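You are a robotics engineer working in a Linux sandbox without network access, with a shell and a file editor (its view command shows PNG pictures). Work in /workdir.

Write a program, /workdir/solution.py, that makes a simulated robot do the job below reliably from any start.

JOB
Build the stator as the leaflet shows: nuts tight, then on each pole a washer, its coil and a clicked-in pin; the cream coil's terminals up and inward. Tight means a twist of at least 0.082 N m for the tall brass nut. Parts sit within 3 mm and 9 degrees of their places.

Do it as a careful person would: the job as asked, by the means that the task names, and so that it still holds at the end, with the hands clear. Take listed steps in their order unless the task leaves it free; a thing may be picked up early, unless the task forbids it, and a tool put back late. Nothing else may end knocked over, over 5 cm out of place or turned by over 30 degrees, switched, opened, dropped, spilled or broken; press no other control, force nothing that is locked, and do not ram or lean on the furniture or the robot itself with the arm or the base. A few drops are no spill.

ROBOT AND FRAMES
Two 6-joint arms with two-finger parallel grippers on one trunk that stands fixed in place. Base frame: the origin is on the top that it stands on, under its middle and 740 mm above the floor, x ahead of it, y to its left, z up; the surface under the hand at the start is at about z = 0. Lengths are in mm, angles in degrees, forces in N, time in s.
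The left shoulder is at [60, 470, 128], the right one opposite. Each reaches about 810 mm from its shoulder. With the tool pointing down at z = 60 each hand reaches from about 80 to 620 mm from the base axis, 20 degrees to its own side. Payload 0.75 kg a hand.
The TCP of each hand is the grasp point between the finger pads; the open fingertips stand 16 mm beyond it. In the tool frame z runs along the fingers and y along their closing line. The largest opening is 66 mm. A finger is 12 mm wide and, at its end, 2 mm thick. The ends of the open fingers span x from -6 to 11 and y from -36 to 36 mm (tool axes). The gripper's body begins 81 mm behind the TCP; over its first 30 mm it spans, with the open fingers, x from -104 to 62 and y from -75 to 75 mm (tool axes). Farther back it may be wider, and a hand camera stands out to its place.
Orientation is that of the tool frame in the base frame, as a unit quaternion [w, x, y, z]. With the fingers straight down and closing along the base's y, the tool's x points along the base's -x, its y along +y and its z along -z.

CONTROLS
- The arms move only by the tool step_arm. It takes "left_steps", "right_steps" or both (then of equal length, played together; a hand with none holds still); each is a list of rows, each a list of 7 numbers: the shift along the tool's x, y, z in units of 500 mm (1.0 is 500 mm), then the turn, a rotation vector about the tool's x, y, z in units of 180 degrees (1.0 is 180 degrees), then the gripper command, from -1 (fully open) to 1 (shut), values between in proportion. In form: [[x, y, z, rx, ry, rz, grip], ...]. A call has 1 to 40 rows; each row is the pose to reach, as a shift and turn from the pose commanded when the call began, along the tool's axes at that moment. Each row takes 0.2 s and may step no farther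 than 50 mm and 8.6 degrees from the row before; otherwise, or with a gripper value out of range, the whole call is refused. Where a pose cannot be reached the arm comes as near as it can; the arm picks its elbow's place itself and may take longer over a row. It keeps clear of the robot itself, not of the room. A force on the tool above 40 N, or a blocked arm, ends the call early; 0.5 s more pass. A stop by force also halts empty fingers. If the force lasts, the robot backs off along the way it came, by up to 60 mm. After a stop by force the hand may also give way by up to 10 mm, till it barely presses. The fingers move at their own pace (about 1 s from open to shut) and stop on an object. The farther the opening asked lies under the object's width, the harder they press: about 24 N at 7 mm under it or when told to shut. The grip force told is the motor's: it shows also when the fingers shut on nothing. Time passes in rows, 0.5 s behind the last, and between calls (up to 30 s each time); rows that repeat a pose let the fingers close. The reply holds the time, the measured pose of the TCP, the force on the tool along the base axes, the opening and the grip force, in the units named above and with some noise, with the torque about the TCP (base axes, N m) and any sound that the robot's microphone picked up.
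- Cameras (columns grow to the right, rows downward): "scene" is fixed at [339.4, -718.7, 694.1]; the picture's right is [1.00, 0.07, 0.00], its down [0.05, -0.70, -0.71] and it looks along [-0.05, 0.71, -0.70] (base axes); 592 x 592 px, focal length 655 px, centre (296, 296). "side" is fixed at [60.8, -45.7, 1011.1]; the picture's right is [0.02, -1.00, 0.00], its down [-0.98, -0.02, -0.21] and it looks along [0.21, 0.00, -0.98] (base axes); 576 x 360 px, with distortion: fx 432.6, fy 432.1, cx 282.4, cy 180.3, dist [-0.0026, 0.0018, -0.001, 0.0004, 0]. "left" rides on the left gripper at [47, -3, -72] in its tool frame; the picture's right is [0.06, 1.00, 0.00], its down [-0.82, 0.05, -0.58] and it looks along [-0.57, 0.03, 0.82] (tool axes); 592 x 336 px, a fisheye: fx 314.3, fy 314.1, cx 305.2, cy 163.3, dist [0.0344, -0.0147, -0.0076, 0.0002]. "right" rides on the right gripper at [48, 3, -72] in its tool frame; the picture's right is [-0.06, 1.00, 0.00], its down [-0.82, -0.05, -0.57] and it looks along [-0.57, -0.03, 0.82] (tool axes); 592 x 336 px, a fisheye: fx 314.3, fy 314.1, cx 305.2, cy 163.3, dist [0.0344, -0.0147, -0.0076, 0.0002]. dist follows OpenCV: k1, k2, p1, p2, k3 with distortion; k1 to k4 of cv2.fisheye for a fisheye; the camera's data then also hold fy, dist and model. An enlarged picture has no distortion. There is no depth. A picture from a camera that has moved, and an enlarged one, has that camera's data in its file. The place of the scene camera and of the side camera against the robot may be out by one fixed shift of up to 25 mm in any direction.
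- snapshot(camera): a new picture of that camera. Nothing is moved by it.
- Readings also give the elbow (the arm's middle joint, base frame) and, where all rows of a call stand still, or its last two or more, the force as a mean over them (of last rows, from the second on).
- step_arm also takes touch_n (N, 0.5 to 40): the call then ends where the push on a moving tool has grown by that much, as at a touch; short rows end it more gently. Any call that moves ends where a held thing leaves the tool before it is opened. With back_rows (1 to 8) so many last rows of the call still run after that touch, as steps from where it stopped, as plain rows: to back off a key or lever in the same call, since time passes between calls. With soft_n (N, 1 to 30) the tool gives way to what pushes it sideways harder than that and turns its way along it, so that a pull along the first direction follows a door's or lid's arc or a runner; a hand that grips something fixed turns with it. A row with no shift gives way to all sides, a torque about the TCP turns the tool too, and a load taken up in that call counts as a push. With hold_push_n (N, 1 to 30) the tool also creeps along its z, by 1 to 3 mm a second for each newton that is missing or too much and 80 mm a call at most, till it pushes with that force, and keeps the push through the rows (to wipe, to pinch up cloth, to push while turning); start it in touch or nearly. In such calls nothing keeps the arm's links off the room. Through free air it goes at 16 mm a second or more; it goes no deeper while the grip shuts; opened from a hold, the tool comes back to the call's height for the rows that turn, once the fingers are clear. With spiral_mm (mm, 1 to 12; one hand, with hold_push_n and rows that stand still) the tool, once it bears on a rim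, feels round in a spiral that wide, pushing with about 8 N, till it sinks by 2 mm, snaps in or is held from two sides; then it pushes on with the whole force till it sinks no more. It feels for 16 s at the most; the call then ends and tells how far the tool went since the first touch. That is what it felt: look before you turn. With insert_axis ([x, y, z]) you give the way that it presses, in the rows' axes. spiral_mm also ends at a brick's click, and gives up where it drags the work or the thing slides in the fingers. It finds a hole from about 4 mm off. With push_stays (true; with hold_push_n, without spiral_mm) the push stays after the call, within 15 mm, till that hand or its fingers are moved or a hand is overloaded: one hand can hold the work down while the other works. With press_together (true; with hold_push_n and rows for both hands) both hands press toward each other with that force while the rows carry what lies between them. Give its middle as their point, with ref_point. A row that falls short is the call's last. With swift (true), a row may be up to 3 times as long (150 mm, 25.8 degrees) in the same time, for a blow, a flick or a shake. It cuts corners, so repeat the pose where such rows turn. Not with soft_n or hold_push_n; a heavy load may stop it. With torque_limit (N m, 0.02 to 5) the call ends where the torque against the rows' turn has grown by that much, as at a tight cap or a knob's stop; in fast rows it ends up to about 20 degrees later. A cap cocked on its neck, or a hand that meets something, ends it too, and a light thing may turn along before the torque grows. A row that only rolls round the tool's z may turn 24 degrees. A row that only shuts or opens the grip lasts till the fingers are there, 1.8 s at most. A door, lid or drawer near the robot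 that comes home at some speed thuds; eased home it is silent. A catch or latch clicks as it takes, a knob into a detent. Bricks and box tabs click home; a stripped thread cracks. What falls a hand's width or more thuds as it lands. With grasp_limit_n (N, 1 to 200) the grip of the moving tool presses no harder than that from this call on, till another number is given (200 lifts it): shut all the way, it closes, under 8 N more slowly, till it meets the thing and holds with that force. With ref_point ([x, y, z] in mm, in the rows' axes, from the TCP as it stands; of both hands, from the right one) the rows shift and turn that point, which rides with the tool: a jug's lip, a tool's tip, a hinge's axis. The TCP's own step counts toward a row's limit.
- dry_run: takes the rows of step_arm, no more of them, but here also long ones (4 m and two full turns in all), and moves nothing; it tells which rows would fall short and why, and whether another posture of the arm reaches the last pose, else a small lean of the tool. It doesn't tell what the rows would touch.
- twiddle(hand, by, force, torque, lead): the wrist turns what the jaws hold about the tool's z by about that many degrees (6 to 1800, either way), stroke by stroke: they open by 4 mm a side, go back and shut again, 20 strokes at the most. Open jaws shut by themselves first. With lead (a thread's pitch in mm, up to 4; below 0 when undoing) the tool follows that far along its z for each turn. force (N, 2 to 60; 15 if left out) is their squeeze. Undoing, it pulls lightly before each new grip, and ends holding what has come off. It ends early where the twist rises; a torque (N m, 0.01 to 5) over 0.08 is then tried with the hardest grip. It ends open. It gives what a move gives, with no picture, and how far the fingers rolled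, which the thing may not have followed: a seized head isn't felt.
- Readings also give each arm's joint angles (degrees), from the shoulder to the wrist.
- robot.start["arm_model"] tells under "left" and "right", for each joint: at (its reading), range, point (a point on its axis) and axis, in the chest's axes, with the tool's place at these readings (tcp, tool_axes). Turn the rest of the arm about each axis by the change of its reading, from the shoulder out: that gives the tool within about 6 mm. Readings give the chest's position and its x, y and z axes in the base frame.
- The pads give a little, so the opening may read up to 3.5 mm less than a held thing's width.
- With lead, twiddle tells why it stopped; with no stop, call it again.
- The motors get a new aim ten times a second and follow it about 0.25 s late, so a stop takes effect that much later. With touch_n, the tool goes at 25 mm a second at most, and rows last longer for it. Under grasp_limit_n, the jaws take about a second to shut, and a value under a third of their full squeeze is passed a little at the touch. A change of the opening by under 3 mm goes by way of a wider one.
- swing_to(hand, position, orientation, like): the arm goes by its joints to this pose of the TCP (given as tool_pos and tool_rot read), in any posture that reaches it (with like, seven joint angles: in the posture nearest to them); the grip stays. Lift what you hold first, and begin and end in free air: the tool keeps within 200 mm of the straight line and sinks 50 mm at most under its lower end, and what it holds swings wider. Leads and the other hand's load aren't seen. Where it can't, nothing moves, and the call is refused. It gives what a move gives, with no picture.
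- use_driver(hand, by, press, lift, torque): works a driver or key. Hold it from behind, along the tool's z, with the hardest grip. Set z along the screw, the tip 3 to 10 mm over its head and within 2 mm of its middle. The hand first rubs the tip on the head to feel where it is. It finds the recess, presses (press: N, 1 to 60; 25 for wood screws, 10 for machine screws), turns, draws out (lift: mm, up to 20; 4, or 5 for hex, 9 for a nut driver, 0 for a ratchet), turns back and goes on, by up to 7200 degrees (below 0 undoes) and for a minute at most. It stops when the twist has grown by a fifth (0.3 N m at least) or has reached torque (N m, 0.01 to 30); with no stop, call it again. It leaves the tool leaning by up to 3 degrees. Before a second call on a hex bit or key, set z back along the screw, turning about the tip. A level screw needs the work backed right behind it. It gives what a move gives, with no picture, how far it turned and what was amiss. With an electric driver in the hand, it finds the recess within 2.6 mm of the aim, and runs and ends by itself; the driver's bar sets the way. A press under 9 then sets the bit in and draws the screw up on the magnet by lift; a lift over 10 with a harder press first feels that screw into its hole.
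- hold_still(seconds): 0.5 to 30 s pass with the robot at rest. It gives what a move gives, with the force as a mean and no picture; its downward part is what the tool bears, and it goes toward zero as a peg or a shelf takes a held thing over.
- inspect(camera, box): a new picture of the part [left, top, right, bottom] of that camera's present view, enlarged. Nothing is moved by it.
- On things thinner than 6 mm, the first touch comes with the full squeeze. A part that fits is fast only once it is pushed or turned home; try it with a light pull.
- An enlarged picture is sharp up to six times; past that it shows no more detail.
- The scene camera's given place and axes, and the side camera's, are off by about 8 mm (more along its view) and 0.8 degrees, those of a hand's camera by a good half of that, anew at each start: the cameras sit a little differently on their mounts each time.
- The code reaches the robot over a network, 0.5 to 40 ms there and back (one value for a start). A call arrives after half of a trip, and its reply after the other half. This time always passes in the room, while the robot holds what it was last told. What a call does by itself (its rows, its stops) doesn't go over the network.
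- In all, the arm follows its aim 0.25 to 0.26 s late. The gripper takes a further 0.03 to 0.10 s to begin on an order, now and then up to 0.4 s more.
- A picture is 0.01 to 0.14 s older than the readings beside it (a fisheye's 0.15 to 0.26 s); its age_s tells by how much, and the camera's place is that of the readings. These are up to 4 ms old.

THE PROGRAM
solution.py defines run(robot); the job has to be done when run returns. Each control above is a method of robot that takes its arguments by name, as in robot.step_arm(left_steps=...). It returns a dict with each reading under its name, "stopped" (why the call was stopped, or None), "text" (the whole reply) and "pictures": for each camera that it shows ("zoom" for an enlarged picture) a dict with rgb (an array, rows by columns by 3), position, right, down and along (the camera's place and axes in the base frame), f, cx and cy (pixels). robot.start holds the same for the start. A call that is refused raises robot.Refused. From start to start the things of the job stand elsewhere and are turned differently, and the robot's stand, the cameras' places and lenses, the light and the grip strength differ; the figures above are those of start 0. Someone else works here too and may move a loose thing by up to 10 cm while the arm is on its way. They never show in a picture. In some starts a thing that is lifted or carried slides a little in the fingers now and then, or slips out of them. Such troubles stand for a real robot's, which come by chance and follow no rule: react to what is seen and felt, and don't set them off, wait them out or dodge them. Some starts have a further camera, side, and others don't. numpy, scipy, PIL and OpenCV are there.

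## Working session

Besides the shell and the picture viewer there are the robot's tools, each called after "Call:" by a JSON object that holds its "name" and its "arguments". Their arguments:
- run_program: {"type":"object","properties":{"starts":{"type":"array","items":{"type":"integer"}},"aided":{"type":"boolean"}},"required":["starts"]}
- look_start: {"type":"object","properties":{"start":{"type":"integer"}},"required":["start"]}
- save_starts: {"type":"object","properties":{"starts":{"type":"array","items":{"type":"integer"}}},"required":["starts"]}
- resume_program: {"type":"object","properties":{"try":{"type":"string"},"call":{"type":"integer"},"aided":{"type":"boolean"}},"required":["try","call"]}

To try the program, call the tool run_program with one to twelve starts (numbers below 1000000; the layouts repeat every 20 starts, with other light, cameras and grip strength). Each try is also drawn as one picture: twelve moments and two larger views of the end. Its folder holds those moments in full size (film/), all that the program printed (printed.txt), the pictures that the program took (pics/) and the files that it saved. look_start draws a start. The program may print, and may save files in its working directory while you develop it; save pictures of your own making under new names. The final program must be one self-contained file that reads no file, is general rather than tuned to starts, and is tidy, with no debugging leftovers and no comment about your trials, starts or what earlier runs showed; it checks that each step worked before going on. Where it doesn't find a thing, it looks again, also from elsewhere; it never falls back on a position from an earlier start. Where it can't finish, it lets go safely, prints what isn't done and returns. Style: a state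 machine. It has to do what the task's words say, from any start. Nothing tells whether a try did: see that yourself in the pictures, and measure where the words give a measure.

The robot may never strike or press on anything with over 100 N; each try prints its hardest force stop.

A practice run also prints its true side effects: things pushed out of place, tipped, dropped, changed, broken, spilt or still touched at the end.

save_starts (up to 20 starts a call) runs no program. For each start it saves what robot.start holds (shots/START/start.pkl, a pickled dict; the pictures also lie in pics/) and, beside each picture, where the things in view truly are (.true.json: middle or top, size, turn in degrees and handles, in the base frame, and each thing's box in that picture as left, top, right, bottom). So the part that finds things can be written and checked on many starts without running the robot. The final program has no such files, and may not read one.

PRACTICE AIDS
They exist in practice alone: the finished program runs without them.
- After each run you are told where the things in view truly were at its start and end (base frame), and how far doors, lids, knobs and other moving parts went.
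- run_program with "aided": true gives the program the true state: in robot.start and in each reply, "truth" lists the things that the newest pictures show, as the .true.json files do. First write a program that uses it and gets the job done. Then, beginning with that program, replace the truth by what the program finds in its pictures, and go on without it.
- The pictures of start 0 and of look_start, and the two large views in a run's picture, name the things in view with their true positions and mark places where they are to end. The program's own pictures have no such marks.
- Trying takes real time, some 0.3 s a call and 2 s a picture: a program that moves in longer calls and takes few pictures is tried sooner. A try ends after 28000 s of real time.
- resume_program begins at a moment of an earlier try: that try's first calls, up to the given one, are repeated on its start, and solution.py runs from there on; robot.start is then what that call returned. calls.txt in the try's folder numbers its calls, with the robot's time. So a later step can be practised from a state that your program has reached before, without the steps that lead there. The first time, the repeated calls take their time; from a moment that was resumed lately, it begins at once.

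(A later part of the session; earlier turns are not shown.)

```bash
cd /workdir; cat src/i_kit.py src/j_bench.py
```

```text
# ---------------------------------------------------------------------------------------------
# The kinds of part: how each looks, rests, is held and goes in. Then the steps of the leaflet.
# ---------------------------------------------------------------------------------------------

OUTWARD = np.array([1.0, 0.0, 0.0])
ALONG_X, ALONG_Y, ANY_TILT = turn(z=90), EYE, np.arange(0, 360, 7.5)


class Hold:
    """A point of a part between the pads, the closing line, the width there and how deep the point lies.
    It has a grip for each tilt about that line and each side of the camera. A hold with a use serves
    only for that, on the seat."""

    def __init__(self, point, line, width, depth, cost=0.0, beside=PAD[0], use=None, tilts=ANY_TILT, sides=(0, 180)):
        self.width, self.cost, self.use = width, cost, use
        self.grips = [shift(*point) @ line @ turn(z=side) @ turn(y=tilt) @ shift(-beside, 0, depth - FINGER_Z)
                      for side in sides for tilt in tilts]


class Way:
    """How a part goes to its seat: against `out`, led by its point `tip`, engaged over the last `entry` mm.
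    aim: the slack in mm and degrees where it enters; home: how many mm short it may stay; push: N at the end;
    engaged: mm after which it stays on by itself; feels: whether it may feel for its hole."""

    def __init__(self, out, tip, entry, aim, home, push, engaged=2.5, feels=False):
        self.out, self.tip, self.entry, self.aim = out, -tip * out, entry, aim
        self.home, self.push, self.engaged, self.feels = home, push, engaged, feels

    def at(self, seat, depth):
        return seat @ shift(*depth * self.out)


class Kind:
    """rests: poses on a level support, the usual one first; it can be set down in those of `stands`.
    tint: ranges of hue, saturation and brightness; turns and flips: its symmetries."""

    def __init__(self, name, shape, blocks, holds, way, rests, stands, tint,
                 turns=1, flips=False, lookalikes=1, weight=0.0):
        self.name, self.shape, self.blocks, self.way = name, shape, blocks, way
        self.rests, self.stands, self.tint, self.weight = rests, [rests[k] for k in stands], tint, weight
        self.twins = np.array([turn(z=360 * k / turns) @ turn(x=180 * flip)
                               for flip in range(1 + flips) for k in range(turns)])
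        self.lookalikes = [turn(z=360 * k / lookalikes) for k in range(1, lookalikes)]
        self.corners = np.vstack([block.corners() for block in blocks])
        self.middle = blocks[0].pose[:3, 3] if len(blocks) < 3 else np.zeros(3)
        self.size = norm(self.corners - self.middle).max()
        pairs = [(grip, hold) for hold in holds for grip in hold.grips
                 if clearance(carry(grip, finger_points(hold.width + 2.5))[None], blocks)[0] > 0.3]
        self.grips, self.holds = np.array([grip for grip, _ in pairs]), [hold for _, hold in pairs]

    def stances(self, rest, step):
        """The rest turned in steps about the upright, but for turns that look the same."""
        poses = []
        for yaw in np.arange(0, 360, step):
            pose = turn(z=yaw) @ rest
            if not any(np.abs(other @ self.twins - pose).max((1, 2)).min() < 1e-6 for other in poses):
                poses.append(pose)
        return poses

    def nearest_twin(self, pose, like):
        poses = pose @ self.twins
        return poses[(poses[:, :3, :3] * like[:3, :3]).sum((1, 2)).argmax()]


class Part:
    def __init__(self, kind, pose):
        self.kind, self.pose, self.seat = kind, pose, None
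        self.set_downs, self.fast, self.snug, self.twists = 0, kind not in (NUT, PIN), False, []

    def blocks(self):
        return [block.moved(self.pose) for block in self.kind.blocks]


class Seat:
    """A part's place, in the core's frame or else in the fixture's."""

    def __init__(self, kind, place, on_core=True):
        self.kind, self.place, self.on_core = kind, place, on_core
        self.part, self.done, self.tries = None, False, 0


def coil_kind(name, flange, winding, bulge, height, tint, terminals=False):
    return Kind(name, coil_shape(flange, winding, bulge, terminals),
                [Block(EYE, (COIL_T / 2, 18.4, height))] + [Block(shift(-8.8, 0, 18), (1.5, 9, 3.6))] * terminals,
                [Hold((x, 0, 0), ALONG_Y, 37.0, 2.5) for x in (-2.5, 2.5)] + [Hold((0, 0, 0), ALONG_X, COIL_T, 1.5, 3)],
                Way(OUTWARD, COIL_T / 2, 32.4, (1.5, 0.8, 0.45, 1.5, 2, 2), 0.9, 5, engaged=13),
                [shift(z=height), shift(z=COIL_T / 2) @ turn(y=-90), shift(z=18.5) @ turn(x=90)]
                + [shift(z=COIL_T / 2) @ turn(y=90), shift(z=18.5) @ turn(x=-90)] * terminals, [0, 1], tint,
                turns=2 - terminals, flips=not terminals, lookalikes=1 + terminals)


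# The heavy core is held near its middle, with each finger nested in the corner between a pole and the hub.
CORE = Kind("core", core_shape(),
            [Block(turn(z=a) @ shift(x), (half, wide, 6)) for a in POLES for x, half, wide in ((14, 14, 20.3), (45, 17, 9.55))],
            [Hold(carry(turn(z=a), (-18.5, 0, 2.75)), turn(z=a), width, 3.25, cost, tilts=[180 - lean], sides=[0])
             for a in POLES for lean, width, cost in ((7.5, 61.3, 0.6), (15, 62, 0), (22.5, 63, 0), (30, 64.3, 0.8))],
            Way(UP, 6, STUD_Z - POLE_Z + 6, (0.4, 0.4, 1.5, 0.7, 0.7, 0.8), 1.5, 3, feels=True),
            [shift(z=6)], [0], None, lookalikes=5, weight=5.2)
NUT = Kind("nut", nut_shape(), [Block(turn(z=a), (6, 3.46, 6)) for a in (0, 60, 120)],
           [Hold((0, 0, 1), ALONG_X, 12.0, 2.5), Hold((0, 0, 0), ALONG_Y, 13.9, 1.5, 4),
            Hold((0, 0, 2), ALONG_X, 12.0, 3.5, beside=0, use="screw", tilts=[180]),
            Hold((0, 0, 0), ALONG_X, 12.0, 4.5, use="tighten", tilts=[180])],
           Way(UP, 6, STUD_Z - CORE_Z, (0.45, 0.45, 1.3, 1.2, 1.2, 5), 1.5, 0, feels=True),
           [shift(z=6), shift(z=6) @ turn(y=90)], [0], ((33, 55), (0.42, 1), (0.2, 9)), turns=6, flips=True)
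WASHER = Kind("washer", washer_shape(), [Block(EYE, (WASHER_T / 2, 17.3, 13.3))],
              [Hold((0, 0, z), ALONG_Y, 34.6, 2, z / 5) for z in (0, 3)]
              + [Hold((4.5, 0, 0), ALONG_Y, 34.6, 2, use="push")],
              Way(OUTWARD, WASHER_T / 2, POLE_TIP - POLE_ROOT, (1.5, 0.8, 0.45, 1.5, 2, 2), 2.3, 3, engaged=8),
              [shift(z=18.5), shift(z=WASHER_T / 2) @ turn(y=90)], [], ((-25, 12), (0.33, 1), (0.15, 9)), turns=2, flips=True)
CREAM = coil_kind("cream coil", (18.0, 14.4), (18.6, 14.6), 0.9, 14.45, ((27, 58), (0.09, 0.33), (0.85, 9)), True)
COPPER = coil_kind("copper coil", (18.5, 14.8), (17.95, 14.2), 0.0, 14.95, ((13, 27), (0.42, 1), (0.25, 9)))
GREEN = coil_kind("green coil", (18.45, 14.7), (18.6, 15.15), 1.25, 15.1, ((100, 170), (0.3, 1), (0.15, 9)))
PIN = Kind("pin", pin_shape(), [post(6, 0, PIN_HEAD), post(2, -PIN_SHANK, 0)],
           [Hold((0, 0, 5.3), ALONG_Y, 12.0, 1.5), Hold((0, 0, 7), ALONG_Y, 12.0, 1, 1),
            Hold((0, 0, -7), ALONG_Y, 4.0, 1.5, 2, tilts=range(-45, 46, 15))],
           Way(UP, PIN_SHANK, PIN_SHANK, (0.35, 0.35, 1.2, 1.5, 1.5, 5), 1.5, 22, feels=True),
           [shift(z=PIN_SHANK), shift(z=6) @ turn(y=90), shift(z=PIN_HEAD) @ turn(x=180)], [1, 2],
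           ((37, 58), (0.5, 1), (0.3, 9)), turns=24)
PICKUP = Kind("pickup", pickup_shape(), [Block(shift(z=13.5), (6.45, 8.9, 13.5)), Block(shift(z=1.5), (6.5, 19, 1.5))],
              [Hold((0, 0, 17.5), ALONG_Y, 17.9, 1.5)],
              Way(UP, 0, DOWEL_Z - PLATE_Z, (0.35, 0.35, 1.2, 1, 1.5, 1), 1.8, 9, feels=True),
              [EYE, shift(z=6.5) @ turn(y=90)], [0], ((-180, 180), (0, 0.4), (0, 0.62)), turns=2)
KINDS = [GREEN, COPPER, WASHER, CREAM, NUT, PIN, CORE, PICKUP]
RIVALS = {NUT: PIN, PIN: NUT}  # alike in colour and size


def leaflet_steps():
    def on_poles(kind, poles, radius, height=0.0):
        return [Seat(kind, turn(z=angle) @ shift(radius, 0, height)) for angle in poles]

    coil_radius = POLE_ROOT + WASHER_T + COIL_T / 2
    return [[Seat(CORE, shift(z=POLE_Z), on_core=False)],
            on_poles(NUT, STUDS, STUD_RADIUS, 12),
            on_poles(WASHER, POLES, POLE_ROOT + WASHER_T / 2),
            on_poles(CREAM, POLES[:1], coil_radius),
            on_poles(COPPER, POLES[1:3], coil_radius),
            on_poles(GREEN, POLES[3:], coil_radius),
            on_poles(PIN, POLES, PIN_RADIUS, 6),
            [Seat(PICKUP, shift(DOWEL_RADIUS, 0, PLATE_Z), on_core=False)]]


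# ---------------------------------------------------------------------------------------------
# The bench: what is known to stand on it, and how things are found in pictures.
# ---------------------------------------------------------------------------------------------

LEAFLET_HALF, LEAFLET_LEAN, RACK_Z = 215.0, 25.0, 13.0
WOOD = ((24, 38), (0.3, 1), (0.35, 9))
SURE = 0.5  # share of a shape's edges that must be seen for it to count as found


def leaning(foot, half):
    """A board that leans away from the robot on this foot line."""
    return Block(foot @ turn(y=LEAFLET_LEAN) @ shift(50, 0, 170), (50, half, 170))


def resting(pose, about=None, shifts=(1.5, 1.5, 0.8), turns=(1.5, 1.5, 4)):
    """The doubt about a pose that lies level: in the room's axes, about its origin or another point."""
    return spread(shifts, turns, inv(pose) @ shift(*(pose[:3, 3] if about is None else about)))


def within(tones, tint):
    return np.all([(tones[..., k] >= low) & (tones[..., k] <= high) for k, (low, high) in enumerate(tint)], 0)


def chart(views, layer, xs, ys, z):
    """A map at the height z of some layer of the pictures, each cell from the one that sees it most steeply."""
    cells = np.stack(np.broadcast_arrays(xs[:, None], ys, z), -1).astype(float)
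    best, out = np.zeros(cells.shape[:2]), np.zeros(cells.shape[:2], np.float32)
    for view in views:
        pixels = view.pixels(cells)
        steep = view.shows(pixels, 15) * unit(view.pose[:3, 3] - cells)[..., 2]
        values = layer(view, lambda image: cv2.remap(np.float32(image), np.float32(pixels), None, cv2.INTER_LINEAR))
        out, best = np.where(steep > best, values, out), np.maximum(steep, best)
    return out


def blobs(view, kind, mask):
    """The patches in a mask that are about a kind's size: how well each is seen, and its ray in the room."""
    scale = view.f[0] / view.pose[2, 3]
    if kind is not WASHER:
        mask = cv2.morphologyEx(mask, cv2.MORPH_OPEN, np.ones((int(2 * scale) + 1,) * 2, np.uint8))
    mask = cv2.morphologyEx(mask, cv2.MORPH_CLOSE, np.ones((int(3 * scale) + 1,) * 2, np.uint8))
    _, _, boxes, middles = cv2.connectedComponentsWithStats(mask)
    for box, middle in zip(boxes[1:], middles[1:]):
        ray = view.pose[:3, :3] @ view.rays(middle)
        area = box[4] / (ray[2] * scale * kind.size) ** 2
        whole = view.shows(middle + lattice((-1, 1), (-1, 1)) * kind.size * scale * 0.5).mean()
        if 0.05 < area < 5 and whole > 0.5:
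            yield -ray[2] * whole * min(area, 0.5) ** 0.3, ray


def agreement(view, kind, pose, mask):
    """Up to 1, as a mask is set within the part's outline and clear round it."""
    inside = np.zeros_like(mask)
    cv2.fillConvexPoly(inside, cv2.convexHull(np.int32(view.pixels(carry(pose, kind.shape.samples[::3, :3])))), 1)
    around = cv2.dilate(inside, np.ones((int(5 * view.f[0] / view.pose[2, 3]) * 2 + 1,) * 2, np.uint8)) > inside
    contrast = mask[inside > 0].sum() / (inside.sum() + 1) - 1.5 * mask[around].sum() / (around.sum() + 1)
    return np.clip(0.3 + contrast / (0.2 if kind is WASHER else 0.4), 0, 1)


class Bench:
    def __init__(self, arms):
        self.arms, self.parts, self.racks, self.false_finds, self.hints = arms, [], [], [], {}
        self.fixture, self.core, self.clutter = None, None, 75.0
        self.leaflet, self.boards = None, [leaning(shift(400), 900)]

    def seat_pose(self, seat):
        return (self.core.pose if seat.on_core else self.fixture) @ seat.place

    def furniture(self):
        fixture = [] if self.fixture is None else [block.moved(self.fixture) for block in FIXTURE_BLOCKS]
        return TRUNK + self.boards + self.racks + fixture

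    def blocks(self, skip=None):
        return self.furniture() + [block for part in self.parts if part is not skip for block in part.blocks()]

    def blockers(self, point, skip=None, reach=65.0):
        """The shapes that may hide something near a point."""
        shapes = [(part.kind.shape, part.pose) for part in self.parts
                  if part is not skip and norm(part.pose[:3, 3] - point) < part.kind.size + reach]
        for rack in self.racks:
            if rack.distance(point) < 10:
                slab = Shape(1)
                slab.solid(oblong(*rack.half[:2]), -rack.half[2], rack.half[2])
                shapes.append((slab, rack.pose))
        return shapes + [(FIXTURE, self.fixture)] * int(norm(self.fixture[:3, 3] - point) < 140)

    def grounds(self, point):
        """Heights of the level tops on which a thing at this place may lie."""
        tops = self.racks + [block.moved(self.fixture) for block in FIXTURE_BLOCKS[:3]]
        tops += self.core.blocks() if self.core else []
        sure, maybe = 0.0, []
        for block in tops:
            top, off = block.pose[2, 3] + block.half[2], block.distance(np.r_[point[:2], block.pose[2, 3]])
            sure = max(sure, top) if off < -2 else sure
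            maybe += [top] * int(off < 4)
        return [top for top in [0.0] + maybe if top >= sure]

    def find_leaflet(self, views):
        """Its foot is the long line behind the fixture at which the picture gets lighter."""
        def rise(view, lookup):
            light = cv2.blur(lookup(np.log(view.rgb.mean(2) + 8)), (3, 3))
            return np.pad(np.clip(light[6:] - light[:-6], -0.2, 0.2), ((3, 3), (0, 0)))

        xs, ys = self.fixture[0, 3] + np.arange(66, 300, 2.0), self.fixture[1, 3] + np.arange(-400, 400, 2.0)
        rises, best = chart(views, rise, xs, ys, 3.0), 0.08
        for yaw in np.arange(-10, 10.5):
            rows = np.arange(len(xs))[:, None] - np.tan(yaw * RAD) * (np.arange(len(ys)) - len(ys) / 2)
            lines = cv2.blur(rises[np.clip(np.round(rows).astype(int), 0, len(xs) - 1), np.arange(len(ys))],
                             (int(LEAFLET_HALF - 5), 3), borderType=cv2.BORDER_CONSTANT)
            row, column = np.unravel_index(lines.argmax(), lines.shape)
            if lines.max() > best:
                best, self.leaflet = lines.max(), shift(xs[0] + 2 * rows[row, column], ys[column]) @ turn(z=yaw)
        if self.leaflet is not None:
            beyond = [leaning(shift(470, self.fixture[1, 3] + side * 730), 300) for side in (1, -1)]
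            self.boards = [leaning(self.leaflet, LEAFLET_HALF), leaning(shift(680), 900), *beyond]

    def blind_spot(self, views):
        """The middle of the largest stretch of open bench that none of these pictures shows well, or None."""
        cells = lattice(np.arange(40, 600, 8), self.fixture[1, 3] + np.arange(-350, 351, 8), [10])
        blocks = self.furniture() + [post(110, 0, 30, *arm.links.shoulder[:2]) for arm in self.arms]
        blind = np.min([block.distance(cells) for block in blocks], 0) > 0
        if self.leaflet is not None:
            blind &= carry(inv(self.leaflet), cells)[:, 0] < 20
        for view in views:
            blind &= ~view.shows(view.pixels(cells), 25) | (unit(view.pose[:3, 3] - cells)[:, 2] < 0.7)
        cells = cells[blind]
        return cells[(norm(cells - cells[:, None]) < 70).sum(1).argmax()] if len(cells) else None

    def find_racks(self, views):
        xs, ys = np.arange(0, 640, 2.0), self.fixture[1, 3] + np.arange(-420, 380, 2.0)
        wood = chart(views, lambda view, lookup: lookup(within(self.tones(view), WOOD)), xs, ys, RACK_Z) > 0.5
        wood = cv2.morphologyEx(np.uint8(wood), cv2.MORPH_CLOSE, np.ones((6, 6), np.uint8))
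        wood = cv2.morphologyEx(wood, cv2.MORPH_OPEN, cv2.getStructuringElement(cv2.MORPH_ELLIPSE, (11, 11)))
        for contour in cv2.findContours(wood, cv2.RETR_EXTERNAL, cv2.CHAIN_APPROX_SIMPLE)[0]:
            (column, row), (wide, long), angle = cv2.minAreaRect(contour)
            if max(wide, long) > 40:
                pose = shift(xs[0] + 2 * row, ys[0] + 2 * column, RACK_Z / 2) @ turn(z=-angle)
                self.racks.append(Block(pose, (long + 1, wide + 1, RACK_Z / 2)))

    def tones(self, view):
        """Hue, saturation and brightness against the table's own colour; brightness is -1 off the bench."""
        if view.tones is None:
            eye = view.pose[:3, 3]
            rays = view.rays(np.stack(np.meshgrid(*(np.arange(1, n, 3) for n in view.size)), -1)) @ view.pose[:3, :3].T
            points = eye + rays * (eye[2] / np.maximum(-rays[..., 2:], 0.05))
            bench = (np.abs(points[..., :2] - [320, self.fixture[1, 3]]) < [340, 480]).all(-1)
            for block in [post(110, -1, 1, *arm.links.shoulder[:2]) for arm in self.arms] + TRUNK[:1]:
                bench &= block.distance(points) > 0.1
            if self.leaflet is not None:
                back = inv(self.leaflet @ turn(y=LEAFLET_LEAN))
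                start, ends = carry(back, eye), carry(back, points)
                hits = start + (ends - start) * (start[0] / np.minimum(start[0] - ends[..., :1], -1e-6))
                bench &= (ends[..., 0] < 0) | (np.abs(hits[..., 1]) > LEAFLET_HALF)
            bench = view.free & (cv2.resize(np.uint8(bench), view.size.tolist()) > 0)
            image = cv2.GaussianBlur(view.rgb, (0, 0), 1).astype(np.float32)
            view.tones = cv2.cvtColor(image / np.float32(np.median(image[bench | ~bench.any()], 0) + 1), cv2.COLOR_RGB2HSV)
            view.tones[..., 0] = wrap(view.tones[..., 0])
            view.tones[~bench, 2] = -1
        return view.tones

    def tinted(self, view, kind):
        """Where a picture has a kind's tint and no known part accounts for it."""
        tones, scale = self.tones(view).copy(), view.f[0] / view.pose[2, 3]
        if kind is PICKUP:
            around = cv2.medianBlur(np.uint8(np.clip(np.abs(tones[..., 2]) * 100, 20, 255)), int(25 * scale) * 2 + 1)
            tones[..., 2] *= 100 / around
        mask = np.uint8(within(tones, kind.tint))
        for part in self.parts:
            for block in part.blocks() if part.kind is not CORE else ():
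                corners = carry(inv(view.pose), Block(block.pose, block.half + 1.5).corners())
                if corners[:, 2].min() > 20:
                    cv2.fillConvexPoly(mask, cv2.convexHull(np.int32(view.project(corners))), 0)
        return mask

    def recognise(self, view, kind, guesses, reach, skip=None):
        """The best fit of a kind near guesses that all lie level in the same way, told from its lookalikes."""
        blockers = self.blockers(guesses[0][:3, 3], skip)
        fit = locate(view, kind.shape, guesses, resting(guesses[0]), reach, blockers)
        if fit.quality > SURE - 0.15:
            others = [locate(view, kind.shape, [fit.pose @ twin], spread(0.7, 1), 0, blockers) for twin in kind.lookalikes]
            fit = max([fit] + others, key=lambda fit: fit.quality)
        return fit

    def propped(self, view, fit, skip=None):
        """A fit of the core, bettered if it rests with one side on something."""
        if fit.quality < SURE + 0.2:
            guesses = [fit.pose @ turn(z=way) @ shift(-55) @ turn(y=-tilt) @ shift(55) @ turn(z=-way)
                       for way in range(0, 360, 36) for tilt in (8, 16)]
            blockers = self.blockers(fit.pose[:3, 3], skip)
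            near = locate(view, CORE.shape, guesses, spread(4, 4), 16, blockers, tries=5)
            others = [locate(view, CORE.shape, [near.pose @ twin], spread(0.7, 1), 0, blockers) for twin in CORE.lookalikes]
            fit = max([fit, near] + others, key=lambda fit: fit.quality)
        return fit

    def mistaken(self, view, kind, fit, skip=None):
        """Whether a rival kind suits the place of a doubtful fit better."""
        if kind not in RIVALS or not SURE - 0.1 < fit.quality < 0.85:
            return False
        ray = unit(carry(fit.pose, kind.middle) - view.pose[:3, 3])
        return self.identify(view, RIVALS[kind], ray, 5, skip).quality > fit.quality

    def identify(self, view, kind, ray, reach, skip=None):
        """The best fit of a kind that rests somewhere along a ray; unusual rests count for less."""
        eye, best = view.pose[:3, 3], Fit(EYE)
        for k, rest in enumerate(kind.rests):
            for top in (0.0, BASE_Z, RACK_Z, PLATE_Z, BOSS_Z, CORE_Z):
                point = eye + ray * (top + carry(rest, kind.middle)[2] - eye[2]) / ray[2]
                in_slot = kind is WASHER and k == 0
                if top == 0 if in_slot else np.abs(np.array(self.grounds(point)) - top).min() < 2:
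                    guesses = [shift(*(point - carry(pose, kind.middle))) @ pose for pose in kind.stances(rest, 15)]
                    fit = self.recognise(view, kind, guesses, reach, skip)
                    fit.quality *= 0.9 ** min(k, 2) * min(1.0, fit.share + 0.15)
                    best = fit if fit.quality > best.quality else best
            if best.quality > 0.8:
                break
        return best

    def sweep_for_core(self, view, close):
        view = view.around(view.size / 2, view.size)
        pixels = lattice(*[np.linspace(0.17, 0.83, 4) * size for size in view.size])
        rays = view.rays(pixels) @ view.pose[:3, :3].T
        points = view.pose[:3, 3] + rays * ((6 - view.pose[2, 3]) / np.minimum(rays[:, 2:], -0.3))
        guesses = [shift(*point) @ turn(z=yaw) for point in points for yaw in np.arange(0, 72, 9)]
        fit = self.recognise(view, CORE, guesses, 60)
        return self.propped(view, fit) if close else fit

    def sightings(self, kind, views, most):
        """Fits of a kind wherever these pictures suggest one, each with its picture."""
        if kind is CORE:
            fits = [self.sweep_for_core(view, len(views) == 1) for view in views]
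            return [(fit, view) for fit, view in zip(fits, views) if fit.share > 0.6]
        masks = {view: self.tinted(view, kind) for view in views}
        patches = [(worth, ray, view) for view in views for worth, ray in blobs(view, kind, masks[view])]
        sightings, sure = [], np.zeros((0, 3))
        for _, ray, view in sorted(patches, key=lambda patch: -patch[0])[:most]:
            if (norm(np.cross(sure - view.pose[:3, 3], ray)) > 0.7 * kind.size).all():
                pixel, scale = view.pixels(view.pose[:3, 3] + ray), view.f[0] / (view.pose[2, 3] - CORE_Z)
                near = view.around(pixel, scale * (1.6 * kind.size + 12))
                fit = self.identify(near, kind, ray, 0.45 * kind.size + 2)
                if self.mistaken(near, kind, fit):
                    continue
                sightings.append((fit, view))
                if fit.quality * agreement(view, kind, fit.pose, masks[view]) > SURE + 0.22:
                    sure = np.vstack([sure, carry(fit.pose, kind.middle)])
        return sightings

    def is_new(self, kind, pose):
        point = carry(pose, kind.middle)
        taken = clearance(point[None, None], [block for part in self.parts for block in part.blocks()])[0] < 3
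        return not taken and sum(other is kind and norm(point - at) < 8 for other, at in self.false_finds) < 2

    def discover(self, kind, views, wanted):
        """Adds up to so many parts of a kind that these pictures show and that were not known.
        The best sighting that is too doubtful is kept as a hint."""
        sightings, found = self.sightings(kind, views, 10 * wanted + 16), []
        self.hints.pop(kind, None)
        while len(found) < wanted:
            sightings = [(fit, view) for fit, view in sightings if fit.quality > 0.2 and self.is_new(kind, fit.pose)]
            if not sightings:
                break
            masks = {view: kind.tint and self.tinted(view, kind) for view in {view for _, view in sightings}}
            worth = [fit.quality * (agreement(view, kind, fit.pose, masks[view]) if kind.tint else 1)
                     for fit, view in sightings]
            pose = sightings[np.argmax(worth)][0].pose
            if max(worth) <= SURE:
                self.hints[kind] = pose[:3, 3]
                break
            found.append(Part(kind, pose))
            found[-1].q=max(worth)
            self.add(found[-1])
        return found

    def add(self, part):
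        """A washer that stands on edge near the table tells of a rack round its foot."""
        self.parts.append(part)
        foot = np.r_[part.pose[:2, 3], RACK_Z / 2]
        if part.kind is WASHER and abs(part.pose[2, 2]) > 0.9 and all(rack.distance(foot) > 0 for rack in self.racks):
            self.racks.append(Block(shift(*foot) @ turn(z=heading(part.pose[:, 0])), (17, 22, RACK_Z / 2)))

    def examine(self, view, part):
        """Where a close picture shows a loose part that was last seen about there, or None."""
        kind, middle = part.kind, carry(part.pose, part.kind.middle)
        guesses = [shift(*middle) @ turn(z=yaw) @ shift(*-middle) @ part.pose for yaw in (0, -12, 12, -24, 24)]
        fit = self.recognise(view, kind, guesses, 9, part)
        if fit.quality < SURE + 0.2:
            other = self.identify(view, kind, unit(middle - view.pose[:3, 3]), 14, part)
            fit = other if other.quality > fit.quality else fit
        fit = self.propped(view, fit, part) if kind is CORE else fit
        if fit.quality > SURE and fit.share > 0.4 and not self.mistaken(view, kind, fit, part):
            return kind.nearest_twin(fit.pose, part.pose)
        return None
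```

```bash
cd /workdir; cat src/k_plan.py src/h_sight.py; cat dev/harness.py
```

```text
# ---------------------------------------------------------------------------------------------
# Choosing part, arm and grip. A cost of about 1 is comfortable, and inf cannot be done.
# ---------------------------------------------------------------------------------------------

HOVER, STAND_OFF = 34.0, 6.5  # mm above a grasp or seat; mm before a part engages
PICK_MARGIN, RELEASE_MARGIN = 10.0, 5.0  # mm by which the fingers open wider than a part
SET_DOWN_COST = 3.0
SAME_POSTURE = np.array([6, 12, 12, 12, 12, 20])  # degrees; one that was tried in vain costs more
FINGER_POINTS = finger_points(0.0)
FINGER_SIDES = np.repeat([0.5, -0.5], len(FINGER_POINTS) // 2)[:, None] * [0, 1, 0]


def lack(value, wanted, scale):
    return (np.maximum(wanted - value, 0) / scale) ** 2


def arm_cost(arm, tools, blocks, burden):
    """The cost of working with the tool at each of these poses, coming from above;
    burden: the N m that a load puts on the shoulder."""
    cost = np.full(len(tools), np.inf)
    lean = np.arccos(np.clip(-tools[:, 2, 2], -1, 1)) / RAD
    rows = np.flatnonzero((lean < 62) & (np.abs(tools[:, 2, 1]) < 0.42))
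    q, spare = arm.solve(np.array([tools[rows], shift(z=HOVER) @ tools[rows]]))
    spare, slack, wrist = spare.min(0), arm.links.slack(q).min(0), q[..., 4].min(0)
    power = STRENGTH + arm.own_torques(q[0])[:, 1] - burden
    ok = (spare > 2) & (slack > 5) & (wrist > 14) & (power > 0) & (np.abs(q[0] - q[1]).max(-1) < 40)
    if ok.any():
        rows, room = rows[ok], body_room(arm, q[0, ok], blocks)
        reach = norm(tools[rows, :3, 3] - arm.links.shoulder)
        again = sum(np.abs((q[0, ok] - other) / SAME_POSTURE).max(1) < 1 for other in arm.tried)
        cost[rows] = ((lean[rows] / 25) ** 2 + (reach / 650) ** 2 + lack(spare[ok], 22, 7) + lack(slack[ok], 25, 10)
                      + lack(wrist[ok], 30, 12) + lack(power[ok], 0.9, 0.3) + lack(room, 20, 8) + 1.5 * again)
        cost[rows[room < 3]] = np.inf
    return cost


def leverage(arm, pose):
    """N m on the shoulder for each N that hangs at a pose."""
    return norm((pose[:3, 3] - arm.links.shoulder)[:2]) * 1e-3


def finger_room(tools, widths, margin, blocks):
    """Room round fingers that are shut on these widths, or open by a margin more."""
    points = np.hstack([FINGER_POINTS + FINGER_SIDES * (widths + extra)[:, None, None] for extra in (0.5, margin)])
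    points = placed(tools, points)
    return np.minimum(clearance(points, blocks, most=3.2), points[..., 2].min(1)) if len(tools) else np.zeros(0)


def loose_cost(arm, pose, grips, widths, blocks, margin=PICK_MARGIN, least=0.5, weight=0.0):
    """The cost of taking or leaving a part at a pose, for each grip."""
    cost = arm_cost(arm, pose @ grips, blocks, weight * leverage(arm, pose))
    rows = np.flatnonzero(cost < np.inf)
    tight, wide = (finger_room(pose @ grips[rows], widths[rows], extra, blocks) for extra in (min(margin, 4), margin))
    cost[rows] += np.where(tight < least, np.inf, lack(wide, least + 2.5, 1.5))
    return cost


def seat_cost(arm, kind, seat, grips, widths, blocks):
    """The cost of bringing a part to its seat, for each grip; and how short the fingers must stop."""
    way = kind.way
    cost = np.maximum(arm_cost(arm, seat @ grips, blocks, kind.weight * leverage(arm, seat)),
                      loose_cost(arm, way.at(seat, way.entry + STAND_OFF), grips, widths, blocks, 1.0))
    slant = np.arccos(unit((seat @ grips @ arm.mount)[:, :3, 3] - seat[:3, 3])[:, 2]) / RAD
    cost += lack(slant, 38, 12) + lack(62, slant, 10)
    stops, room = np.full(len(grips), np.inf), np.zeros(len(grips))
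    for depth in np.arange(0, min(way.entry - way.engaged, 14), 1.5):
        rows = np.flatnonzero((cost < np.inf) & (stops == np.inf))
        room[rows] = finger_room(way.at(seat, depth) @ grips[rows], widths[rows], RELEASE_MARGIN, blocks)
        stops[rows[room[rows] > 0]] = depth
    return cost + np.where(stops > 0, 2.5 + stops / 6, lack(room, 2.5, 1.5)), stops


class Task:
    """One grasp. The part goes to its seat, or to a spot on the way; if it is on its seat, it goes home."""

    def __init__(self, arm, part, seat, grip, hold, spot=None):
        self.arm, self.part, self.seat, self.grip, self.hold, self.spot = arm, part, seat, grip, hold, spot
        self.held, self.target, self.stop, self.misses, self.clicks = None, None, 0.0, 0, arm.clicks


class Planner:
    """Works on tables of costs by arm, symmetry and grip; all but the symmetry stay the same in a task."""

    def __init__(self, bench, kind):
        self.bench, self.kind, self.arms = bench, kind, bench.arms
        self.grips = (kind.twins[:, None] @ kind.grips).reshape(-1, 4, 4)
        self.widths = np.tile([hold.width for hold in kind.holds], len(kind.twins))
        self.own = np.array([hold.cost for hold in kind.holds])
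        self.carrying = self.own + [np.inf if hold.use else 0 for hold in kind.holds]
        self.stages = None

    def table(self, cost_of):
        return np.array([cost_of(arm) for arm in self.arms]).reshape(2, len(self.kind.twins), -1)

    def loose(self, pose, part=None):
        blocks = self.bench.blocks(part)
        return self.table(lambda arm: loose_cost(arm, pose, self.grips, self.widths, blocks, weight=self.kind.weight))

    def seated(self, seat, part=None):
        pose, blocks = self.bench.seat_pose(seat), self.bench.blocks(part)
        return self.table(lambda arm: seat_cost(arm, self.kind, pose, self.grips, self.widths, blocks)[0])

    def free_spots(self, count=7):
        """Clear places on the table, first those that both arms reach best."""
        points = lattice(np.arange(110, 500, 20), self.bench.fixture[1, 3] + np.arange(-280, 281, 20), [8])
        room = np.min([block.distance(points) for block in self.bench.blocks()], 0)
        points = points[room > min(self.kind.size + 22, 74)]
        far = np.max([norm(points - arm.links.shoulder) for arm in self.arms], 0) + lack(norm(points), 170, 5)
        spots = []
        for point in points[np.argsort(far)]:
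            if len(spots) < count and all(norm(point - spot) > 70 for spot in spots):
                spots.append(point)
        return [shift(*spot[:2]) for spot in spots]

    def staging(self):
        """Poses in which the part can be set down, and the cost of holding it there."""
        if self.stages is None:
            poses = [spot @ pose for spot in self.free_spots() for rest in self.kind.stands
                     for pose in self.kind.stances(rest, 20)]
            self.stages = poses, np.array([self.loose(pose) for pose in poses])
        return self.stages

    def by_stage(self, seated):
        """For each stage, the cost of taking the part from there to its seat, by one more stage at most."""
        costs = self.staging()[1].min(2)
        onward = (costs + self.carrying + seated).min((1, 2)) + SET_DOWN_COST
        seated = np.minimum(seated, (costs + onward[:, None, None]).min(0))
        return (costs + self.carrying + seated).min((1, 2)) + SET_DOWN_COST

    def route(self, part, seat, taking, seating):
        """The cheapest task that brings a part to or towards a seat, and its cost."""
        begin = taking.min(1) + self.carrying
        cost, ending, spot = begin + seating.min(1), seating, None
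        if cost.min() > 7 + 4 * part.set_downs and self.kind.stands and self.staging()[0]:
            poses, costs = self.staging()
            staged = begin + costs.min(2) + self.by_stage(seating.min(1))[:, None, None] + 4 * part.set_downs
            if staged.min() < cost.min():
                k = staged.min((1, 2)).argmin()
                cost, ending, spot = staged[k], costs[k], poses[k]
        side, k = np.unravel_index(cost.argmin(), cost.shape)
        first, last = (self.kind.twins[costs[side, :, k].argmin()] for costs in (taking, ending))
        task = Task(self.arms[side], part, seat, last @ self.kind.grips[k], self.kind.holds[k], spot)
        return cost.min(), task, part.pose @ first @ inv(last)

    def bring(self, parts, seats):
        """Pairs loose parts with open seats. Gives the easiest pair's task, or a part that has none."""
        takings, seatings = [self.loose(part.pose, part) for part in parts], [self.seated(seat) for seat in seats]
        routes = [[self.route(part, seat, taking, seating) for seat, seating in zip(seats, seatings)]
                  for part, taking in zip(parts, takings)]
        costs = np.minimum([[route[0] for route in row] for row in routes], 1e3)
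        row, column = min(zip(*linear_sum_assignment(costs)), key=lambda pair: costs[pair])
        self.dbg=costs
        if costs[row, column] == 1e3:
            return None, parts[row]
        _, task, task.part.pose = routes[row][column]
        return task, task.part

    def finish(self, seat):
        """The task that pushes or screws home a part that is on its seat."""
        part, blocks, home = seat.part, self.bench.blocks(seat.part), self.bench.seat_pose(seat)
        home = home @ turn(z=heading((inv(home) @ part.pose)[:, 0])) if self.kind is NUT else home
        cost = self.own + self.table(lambda arm: sum(
            loose_cost(arm, pose, self.grips, self.widths, blocks, RELEASE_MARGIN + 2, least)
            for pose, least in ((part.pose, 0.0), (home, -1.2))))
        if self.kind is NUT:
            cost += [0 if hold.use == ("tighten" if part.snug else "screw") else np.inf for hold in self.kind.holds]
        side, twin, k = np.unravel_index(cost.argmin(), cost.shape)
        grip = self.kind.twins[twin] @ self.kind.grips[k]
        self.dbg=cost.min()
        return Task(self.arms[side], part, seat, grip, self.kind.holds[k]) if cost.min() < np.inf else None

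    def reseat(self, task, seats):
        """Settles to which seat, and turned which way, a held part goes; tells whether any will do."""
        grips, blocks = self.kind.twins @ inv(task.held), self.bench.blocks(task.part)
        widths = np.full(len(grips), task.hold.width)
        seats = sorted(seats, key=lambda seat: seat is not task.seat)
        costs, stops = np.swapaxes([seat_cost(task.arm, self.kind, self.bench.seat_pose(seat), grips, widths, blocks)
                                    for seat in seats], 0, 1)
        costs[0, 0] -= 5
        row, k = np.unravel_index(costs.argmin(), costs.shape)
        task.seat, task.held, task.stop = seats[row], inv(grips[k]), stops[row, k]
        return costs.min() < np.inf

    def put_aside(self, task):
        """A pose on the table in which the part can be left as it is held now; if need be, one that topples."""
        grip, width, blocks = inv(task.held), np.array([task.hold.width]), self.bench.blocks(task.part)
        hanging = turn(y=180) @ frame(task.held[:3, :3])
        hanging = shift(z=-carry(hanging, self.kind.corners)[:, 2].min()) @ hanging
        for rests in (self.kind.stands, self.kind.rests[1:], [hanging]):
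            poses = np.array([turn(z=yaw) @ rest @ twin for yaw in range(0, 360, 30) for rest in rests
                              for twin in self.kind.twins])
            for spot in self.free_spots(12) if rests else ():
                cost = loose_cost(task.arm, spot, poses @ grip, np.repeat(width, len(poses)), blocks,
                                  RELEASE_MARGIN, -2, self.kind.weight)
                if cost.min() < 12:
                    return spot @ poses[cost.argmin()]
        return None


# ---------------------------------------------------------------------------------------------
# Locating shapes, and learning from the fixture how the joints and cameras are off.
# ---------------------------------------------------------------------------------------------

def locate(view, shape, guesses, cov, reach=0.0, blockers=(), tries=3):
    """The best fit near any of these poses in the room; reach: how far sideways it may lie, in mm."""
    back = inv(view.pose)
    blockers = [(other, back @ place) for other, place in blockers]
    starts = [(back @ guess, 0) for guess in guesses]
    if reach:
        starts = sorted((slide(view, shape, pose, reach, blockers) for pose, _ in starts), key=lambda s: -s[1])[:tries]
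    best = Fit(starts[0][0])
    for pose, _ in starts:
        fit = refine(view, shape, search(view, shape, pose, cov, blockers), cov, blockers, prior=pose)
        best = fit if fit.quality > best.quality else best
    best.pose = view.pose @ best.pose
    return best


class Calibration:
    """For each arm six joint offsets and its camera's move on the mount; then the fixture's x, y and yaw."""

    def __init__(self, arms):
        self.arms, self.sightings, self.prior = arms, [], np.zeros(27)
        self.width = np.r_[np.tile([1.2, 0.6, 0.6, 3.5, 2.5, 3.5, 5, 5, 5, 0.5, 0.5, 0.5], 2), 80, 80, 6]
        self.values, self.cov = self.prior.copy(), np.diag(self.width ** 2)

    def guess(self, x, y):
        self.prior[24:26] = self.values[24:26] = x, y

    def fixture(self, values=None):
        x, y, yaw = (self.values if values is None else values)[24:]
        return shift(x, y) @ turn(z=yaw)

    def expected(self, values, arm, q):
        """The fixture as the camera should see it at these readings."""
        own = values[12 * self.arms.index(arm):][:12]
        return inv(arm.links.tool(q + own[:6]) @ arm.told_mount @ nudge(own[6:])) @ self.fixture(values)

    def slope(self, arm, q):
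        pose, slope = self.expected(self.values, arm, q), np.zeros((6, 27))
        for k in [*range(12 * self.arms.index(arm), 12 * self.arms.index(arm) + 12), 24, 25, 26]:
            slope[:, k] = gap(pose, self.expected(self.values + 1e-3 * np.eye(27)[k], arm, q)) / 1e-3
        return slope

    def doubt(self, arm, q):
        slope = self.slope(arm, q)
        return slope @ self.cov @ slope.T + spread(0.3, 0.2)

    def add(self, arm, view, fit):
        noise = np.linalg.inv(fit.info + 1e-4 * np.eye(6)) + spread(0.25, 0.18)
        self.sightings.append((arm, view.q, inv(view.pose) @ fit.pose, np.linalg.inv(noise)))
        for k in range(4):
            normal, pull = np.diag(self.width ** -2.0), (self.prior - self.values) / self.width ** 2
            for seer, q, pose, weight in self.sightings:
                miss, slope = gap(self.expected(self.values, seer, q), pose), self.slope(seer, q)
                weight = weight / (1 + miss @ weight @ miss / 30 * (k > 1))
                normal, pull = normal + slope.T @ weight @ slope, pull + slope.T @ weight @ miss
            self.cov = np.linalg.inv(normal)
            self.values = self.values + self.cov @ pull
        for seer, own in zip(self.arms, self.values[:24].reshape(2, 12)):
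            seer.offset, seer.mount = own[:6], seer.told_mount @ nudge(own[6:])

    def sight(self, arm, view):
        """Looks for the fixture in a picture and learns from it; tells whether it was found."""
        fixture, doubt = self.fixture(), self.doubt(arm, view.q)
        loose = np.sqrt(np.diag(doubt))
        reach = 3 * loose[:3].max()
        if reach > 7.5:
            places = (-80, 0, 80) if reach > 55 else [0]
            yaws = np.arange(-2, 3) * 0.7 * loose[5] if loose[5] > 2 else [0]
            guesses = [shift(x, y) @ fixture @ turn(z=yaw) for x, y, yaw in lattice(places, places, yaws)]
            cov = spread(3, (loose[3], loose[4], 2)) + spread((0, 0, min(reach / 3, 10)), 0, inv(fixture) @ view.pose)
            fit = locate(view, FIXTURE, guesses, cov, min(reach, 50), tries=5)
        else:
            fit = locate(view, FIXTURE, [fixture], 3 * doubt + spread(0.5, 0.3))
        found = fit.quality > 0.6 and fit.count > 250
        if found:
            self.add(arm, view, fit)
        return found




# ======================= development harness (not part of the final program) =======================
import pickle,time,os,glob,traceback,json
np.set_printoptions(precision=2, suppress=True, linewidth=250)
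LOG=open('log.txt','a')
def log(*a): print(*a,file=LOG,flush=True)
class Spy:
    def __init__(s,robot,n=0): s.r=robot;s.start=robot.start;s.Refused=robot.Refused;s.n=n;s.last=robot.start;s.t=robot.start['time'];s.tr=open('trace.txt','a')
    def __getattr__(s,name):
        if name.startswith('__'): raise AttributeError(name)
        f=getattr(s.r,name)
        def g(**k):
            s.n+=1
            r=f(**k)
            if 'time' in r: s.last=r;s.t=r['time']
            side=k.get('hand') or k.get('camera') or ('left' if 'left_steps' in k else 'right' if 'right_steps' in k else JOB[0].arm.side)
            ex=[l for l in r['text'].split('\n') if l and not l.startswith(('left_','right_','chest','time','stops so far','truth','right joints','left joints'))]
            if side+'_tool_pos' in r: print(s.n,'%.1f'%s.t,name,side[0],len(k.get(side+'_steps',())),np.array(r[side+'_tool_pos']),'F',np.array(r[side+'_force']),'M',r[side+'_moment'][2],'w',r[side+'_grip_width'],'g',r[side+'_grasp_force'],'J6',r[side+'_joint angles'][6],{a:b for a,b in k.items() if a in('torque_limit','spiral_mm')} or '',ex or '',file=s.tr,flush=True)
            if name not in('inspect','snapshot') and (ex or r.get('stopped')) and 'torque_limit' not in k: log('     #%d'%s.n,r.get('stopped') or '',[e[:200] for e in ex])
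            return r
        return g
JOB=[None];SPY=[None]
def keep(view,name): pickle.dump(dict(view.__dict__,slopes={},maps={},tones=None,rgb=cv2.imencode('.png',view.rgb)[1]),open(name+'.pkl','wb'))
def draw(view,shape,pose,blockers):
    if not hasattr(view,'no'): return
    back=inv(view.pose);o=Outline(view,shape,back@pose,[(a,back@b) for a,b in blockers],most=260)
    im=IM.setdefault(view.no,view.rgb[:,:,::-1].copy())
    if len(o.rows):
        m,c=o.nearest_edges(2)
        for p,ok in zip(o.pixels,(np.abs(m)<1.2)&(c>0.2)): cv2.circle(im,tuple((p*8).astype(int)),8,(0,255,0) if ok else (0,0,255),-1,cv2.LINE_AA,3)
    cv2.imwrite('v%04d.jpg'%view.no,im)
    for k in list(IM):
        if k!=view.no: del IM[k]
IM={};FITS=[]
_look=Arm.look
def look(self,*a):
    v=_look(self,*a);v.no=SPY[0].n;keep(v,'v%04d'%v.no);cv2.imwrite('v%04d.jpg'%v.no,v.rgb[:,:,::-1]);return v
Arm.look=look
_locate=locate
def locate(view,shape,guesses,cov,reach=0.0,blockers=(),tries=3):
    f=_locate(view,shape,guesses,cov,reach,blockers,tries);FITS.append((f,shape,blockers,f.quality));return f
def traced(cls,name,after):
    f=getattr(cls,name)
    def g(self,*a,**k):
        del FITS[:];pre=copy.copy(JOB[0].task);pp=pre and pre.part.pose;r=f(self,*a,**k);after(self,r,pre,pp,*a);return r
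    setattr(cls,name,g)
def best(view,shape):
    L=[x for x in FITS if x[1] is shape]
    if not L: return 'none'
    f,_,bl,q=max(L,key=lambda x:x[0].quality);draw(view,shape,f.pose,bl);return 'v%d q%.2f n%d/%d'%(view.no,f.quality,f.count,len(L))
traced(Bench,'examine',lambda s,r,pre,pp,view,part:log('   examine',best(view,part.kind.shape),None if r is None else gap(part.pose,r),None if r is None else 'z %.1f'%r[2,3]))
traced(Job,'find_load',lambda s,r,pre,pp,view:log('   load',best(view,s.task.part.kind.shape),gap(inv(pre.held),inv(s.task.held)),'w',s.arm.width))
_seat_in=Job.seat_in
def seat_in(s,view,seat,others=()):
    n=len(FITS);r=_seat_in(s,view,seat,others);L=FITS[n:];f=L[-1];del FITS[n:];draw(view,f[1],f[0].pose,f[2]);log('   base q%.2f n%d/%d'%(f[0].quality,f[0].count,len(L)),*['(%.2f/%d)'%(x[0].quality,x[0].count) for x in L[:-1]],gap(s.bench.seat_pose(seat),r));return r
Job.seat_in=seat_in
traced(Job,'find_on_seat',lambda s,r,pre,pp,view:log('   onseat',best(view,s.task.part.kind.shape),r,r and np.array(s.dbg),'done' if s.task.seat.done else ''))
_disc=Bench.discover
def discover(s,kind,views,wanted):
    r=_disc(s,kind,views,wanted);log('   discover',kind.name,[v.no for v in views][-1:],' '.join('(%.0f,%.0f,%.0f|%.1f q%.2f)'%(*p.pose[:3,3],p.pose[2,2],p.q) for p in r),'' if len(r)==wanted else 'MISSING');return r
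Bench.discover=discover
_sight=Calibration.sight
def sight(s,arm,view):
    del FITS[:];r=_sight(s,arm,view);log('   sight',arm.side,r,best(view,FIXTURE),s.values[24:]);return r
Calibration.sight=sight
_settle=Arm.settle
def settle(s,goal,point=PAD,slack=(0.6,0.6,0.6,1,1,1),axes=np.eye(3),rounds=12):
    n=SPY[0].n;r=_settle(s,goal,point,slack,axes,rounds);log('   settle',r,SPY[0].n-n,s.miss(goal,point,np.ones(6),axes)[0]);return r
Arm.settle=settle
def depthlog(name,cls):
    f=getattr(cls,name)
    def g(s,*a,**k):
        j=JOB[0];d=j.depth();r=f(s,*a,**k);log('   %s %.1f -> %.1f'%(name,d,j.depth()),gap(j.task.target,j.arm.pose()@j.task.held),'F',j.arm.force);return r
    setattr(cls,name,g)
depthlog('slide_on',Job);depthlog('feel',Arm)
_tighten=Job.tighten
def tighten(s):
    del TW[:];r=_tighten(s);log('   tighten',' '.join(TW),np.array(s.task.part.twists),s.task.part.fast);return r
Job.tighten=tighten
_twist=Arm.twist;TW=[]
def twist(s,*a): r=_twist(s,*a);TW.append('%.3f/%.1f'%(r,s.width));return r
Arm.twist=twist
class Pick(pickle.Pickler):
    def persistent_id(s,o):
        if isinstance(o,Spy): return 'robot'
        if isinstance(o,Kind): return o.name
        if isinstance(o,State): return 'state '+o.name
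        if isinstance(o,type) and globals().get(o.__name__) is o and o.__module__==Spy.__module__: return 'class '+o.__name__
def restore(robot,path):
    class U(pickle.Unpickler):
        def persistent_load(s,k): return robot if k=='robot' else globals()[k[6:]] if k.startswith('class ') else State[k[6:]] if k.startswith('state ') else [x for x in KINDS if x.name==k][0]
    return U(open(path,'rb')).load()
def describe(job):
    t=job.task
    if not t: return ''
    lean=np.arccos(np.clip(-((t.part.pose@t.grip)[2,2]),-1,1))/RAD
    return '%s %s (%.0f,%.0f) seat%.0f lean%.0f try%d miss%d%s'%(t.part.kind.name,t.arm.side,*t.part.pose[:2,3],heading(t.seat.place[:,3]),lean,t.seat.tries,t.misses,'' if t.spot is None else ' stage(%.0f,%.0f)'%tuple(t.spot[:2,3]))
RESUME=None;UNTIL=lambda job,state:False
def run(robot):
    robot=SPY[0]=Spy(robot);notes=[]
    if RESUME: robot.n,job,state=restore(robot,RESUME)
    else: job,state=Job(robot),State.CALIBRATE
    JOB[0]=job
    for a in job.arms: a.lens.rgb=a.lens.rgb[:1,:1]
    try:
        while state is not State.FINISH and not UNTIL(job,state):
            log('#%d t%.0f cpu%.0f %s'%(robot.n,robot.t,time.process_time(),state.name),describe(job) if state in(State.FETCH,State.RECOVER,State.CARRY) else '')
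            with open('c%04d_%s.ck'%(robot.n,state.value),'wb') as f: Pick(f).dump((robot.n,job,state))
            if state is State.SEARCH: notes.append('search %s'%job.missing[0].name.split()[0])
            try:
                state=getattr(job,state.value)()
            except (Stuck,robot.Refused) as trouble:
                job.troubles+=1;job.arm.lose_step();log('   TROUBLE',repr(trouble)[:300]);notes.append('#%d %s'%(robot.n,str(trouble)[:70]))
                state=State.RECOVER if job.troubles<MOST_TROUBLES else job.give_up(str(trouble))
        if state is State.FINISH: job.finish()
    except Exception:
        log(traceback.format_exc());print(traceback.format_exc()[-200:])
    log('END #%d t%.0f rss%d'%(robot.n,robot.t,__import__('resource').getrusage(0).ru_maxrss//1024),job.reason);print('; '.join(notes)[-200:]);job.report()
```

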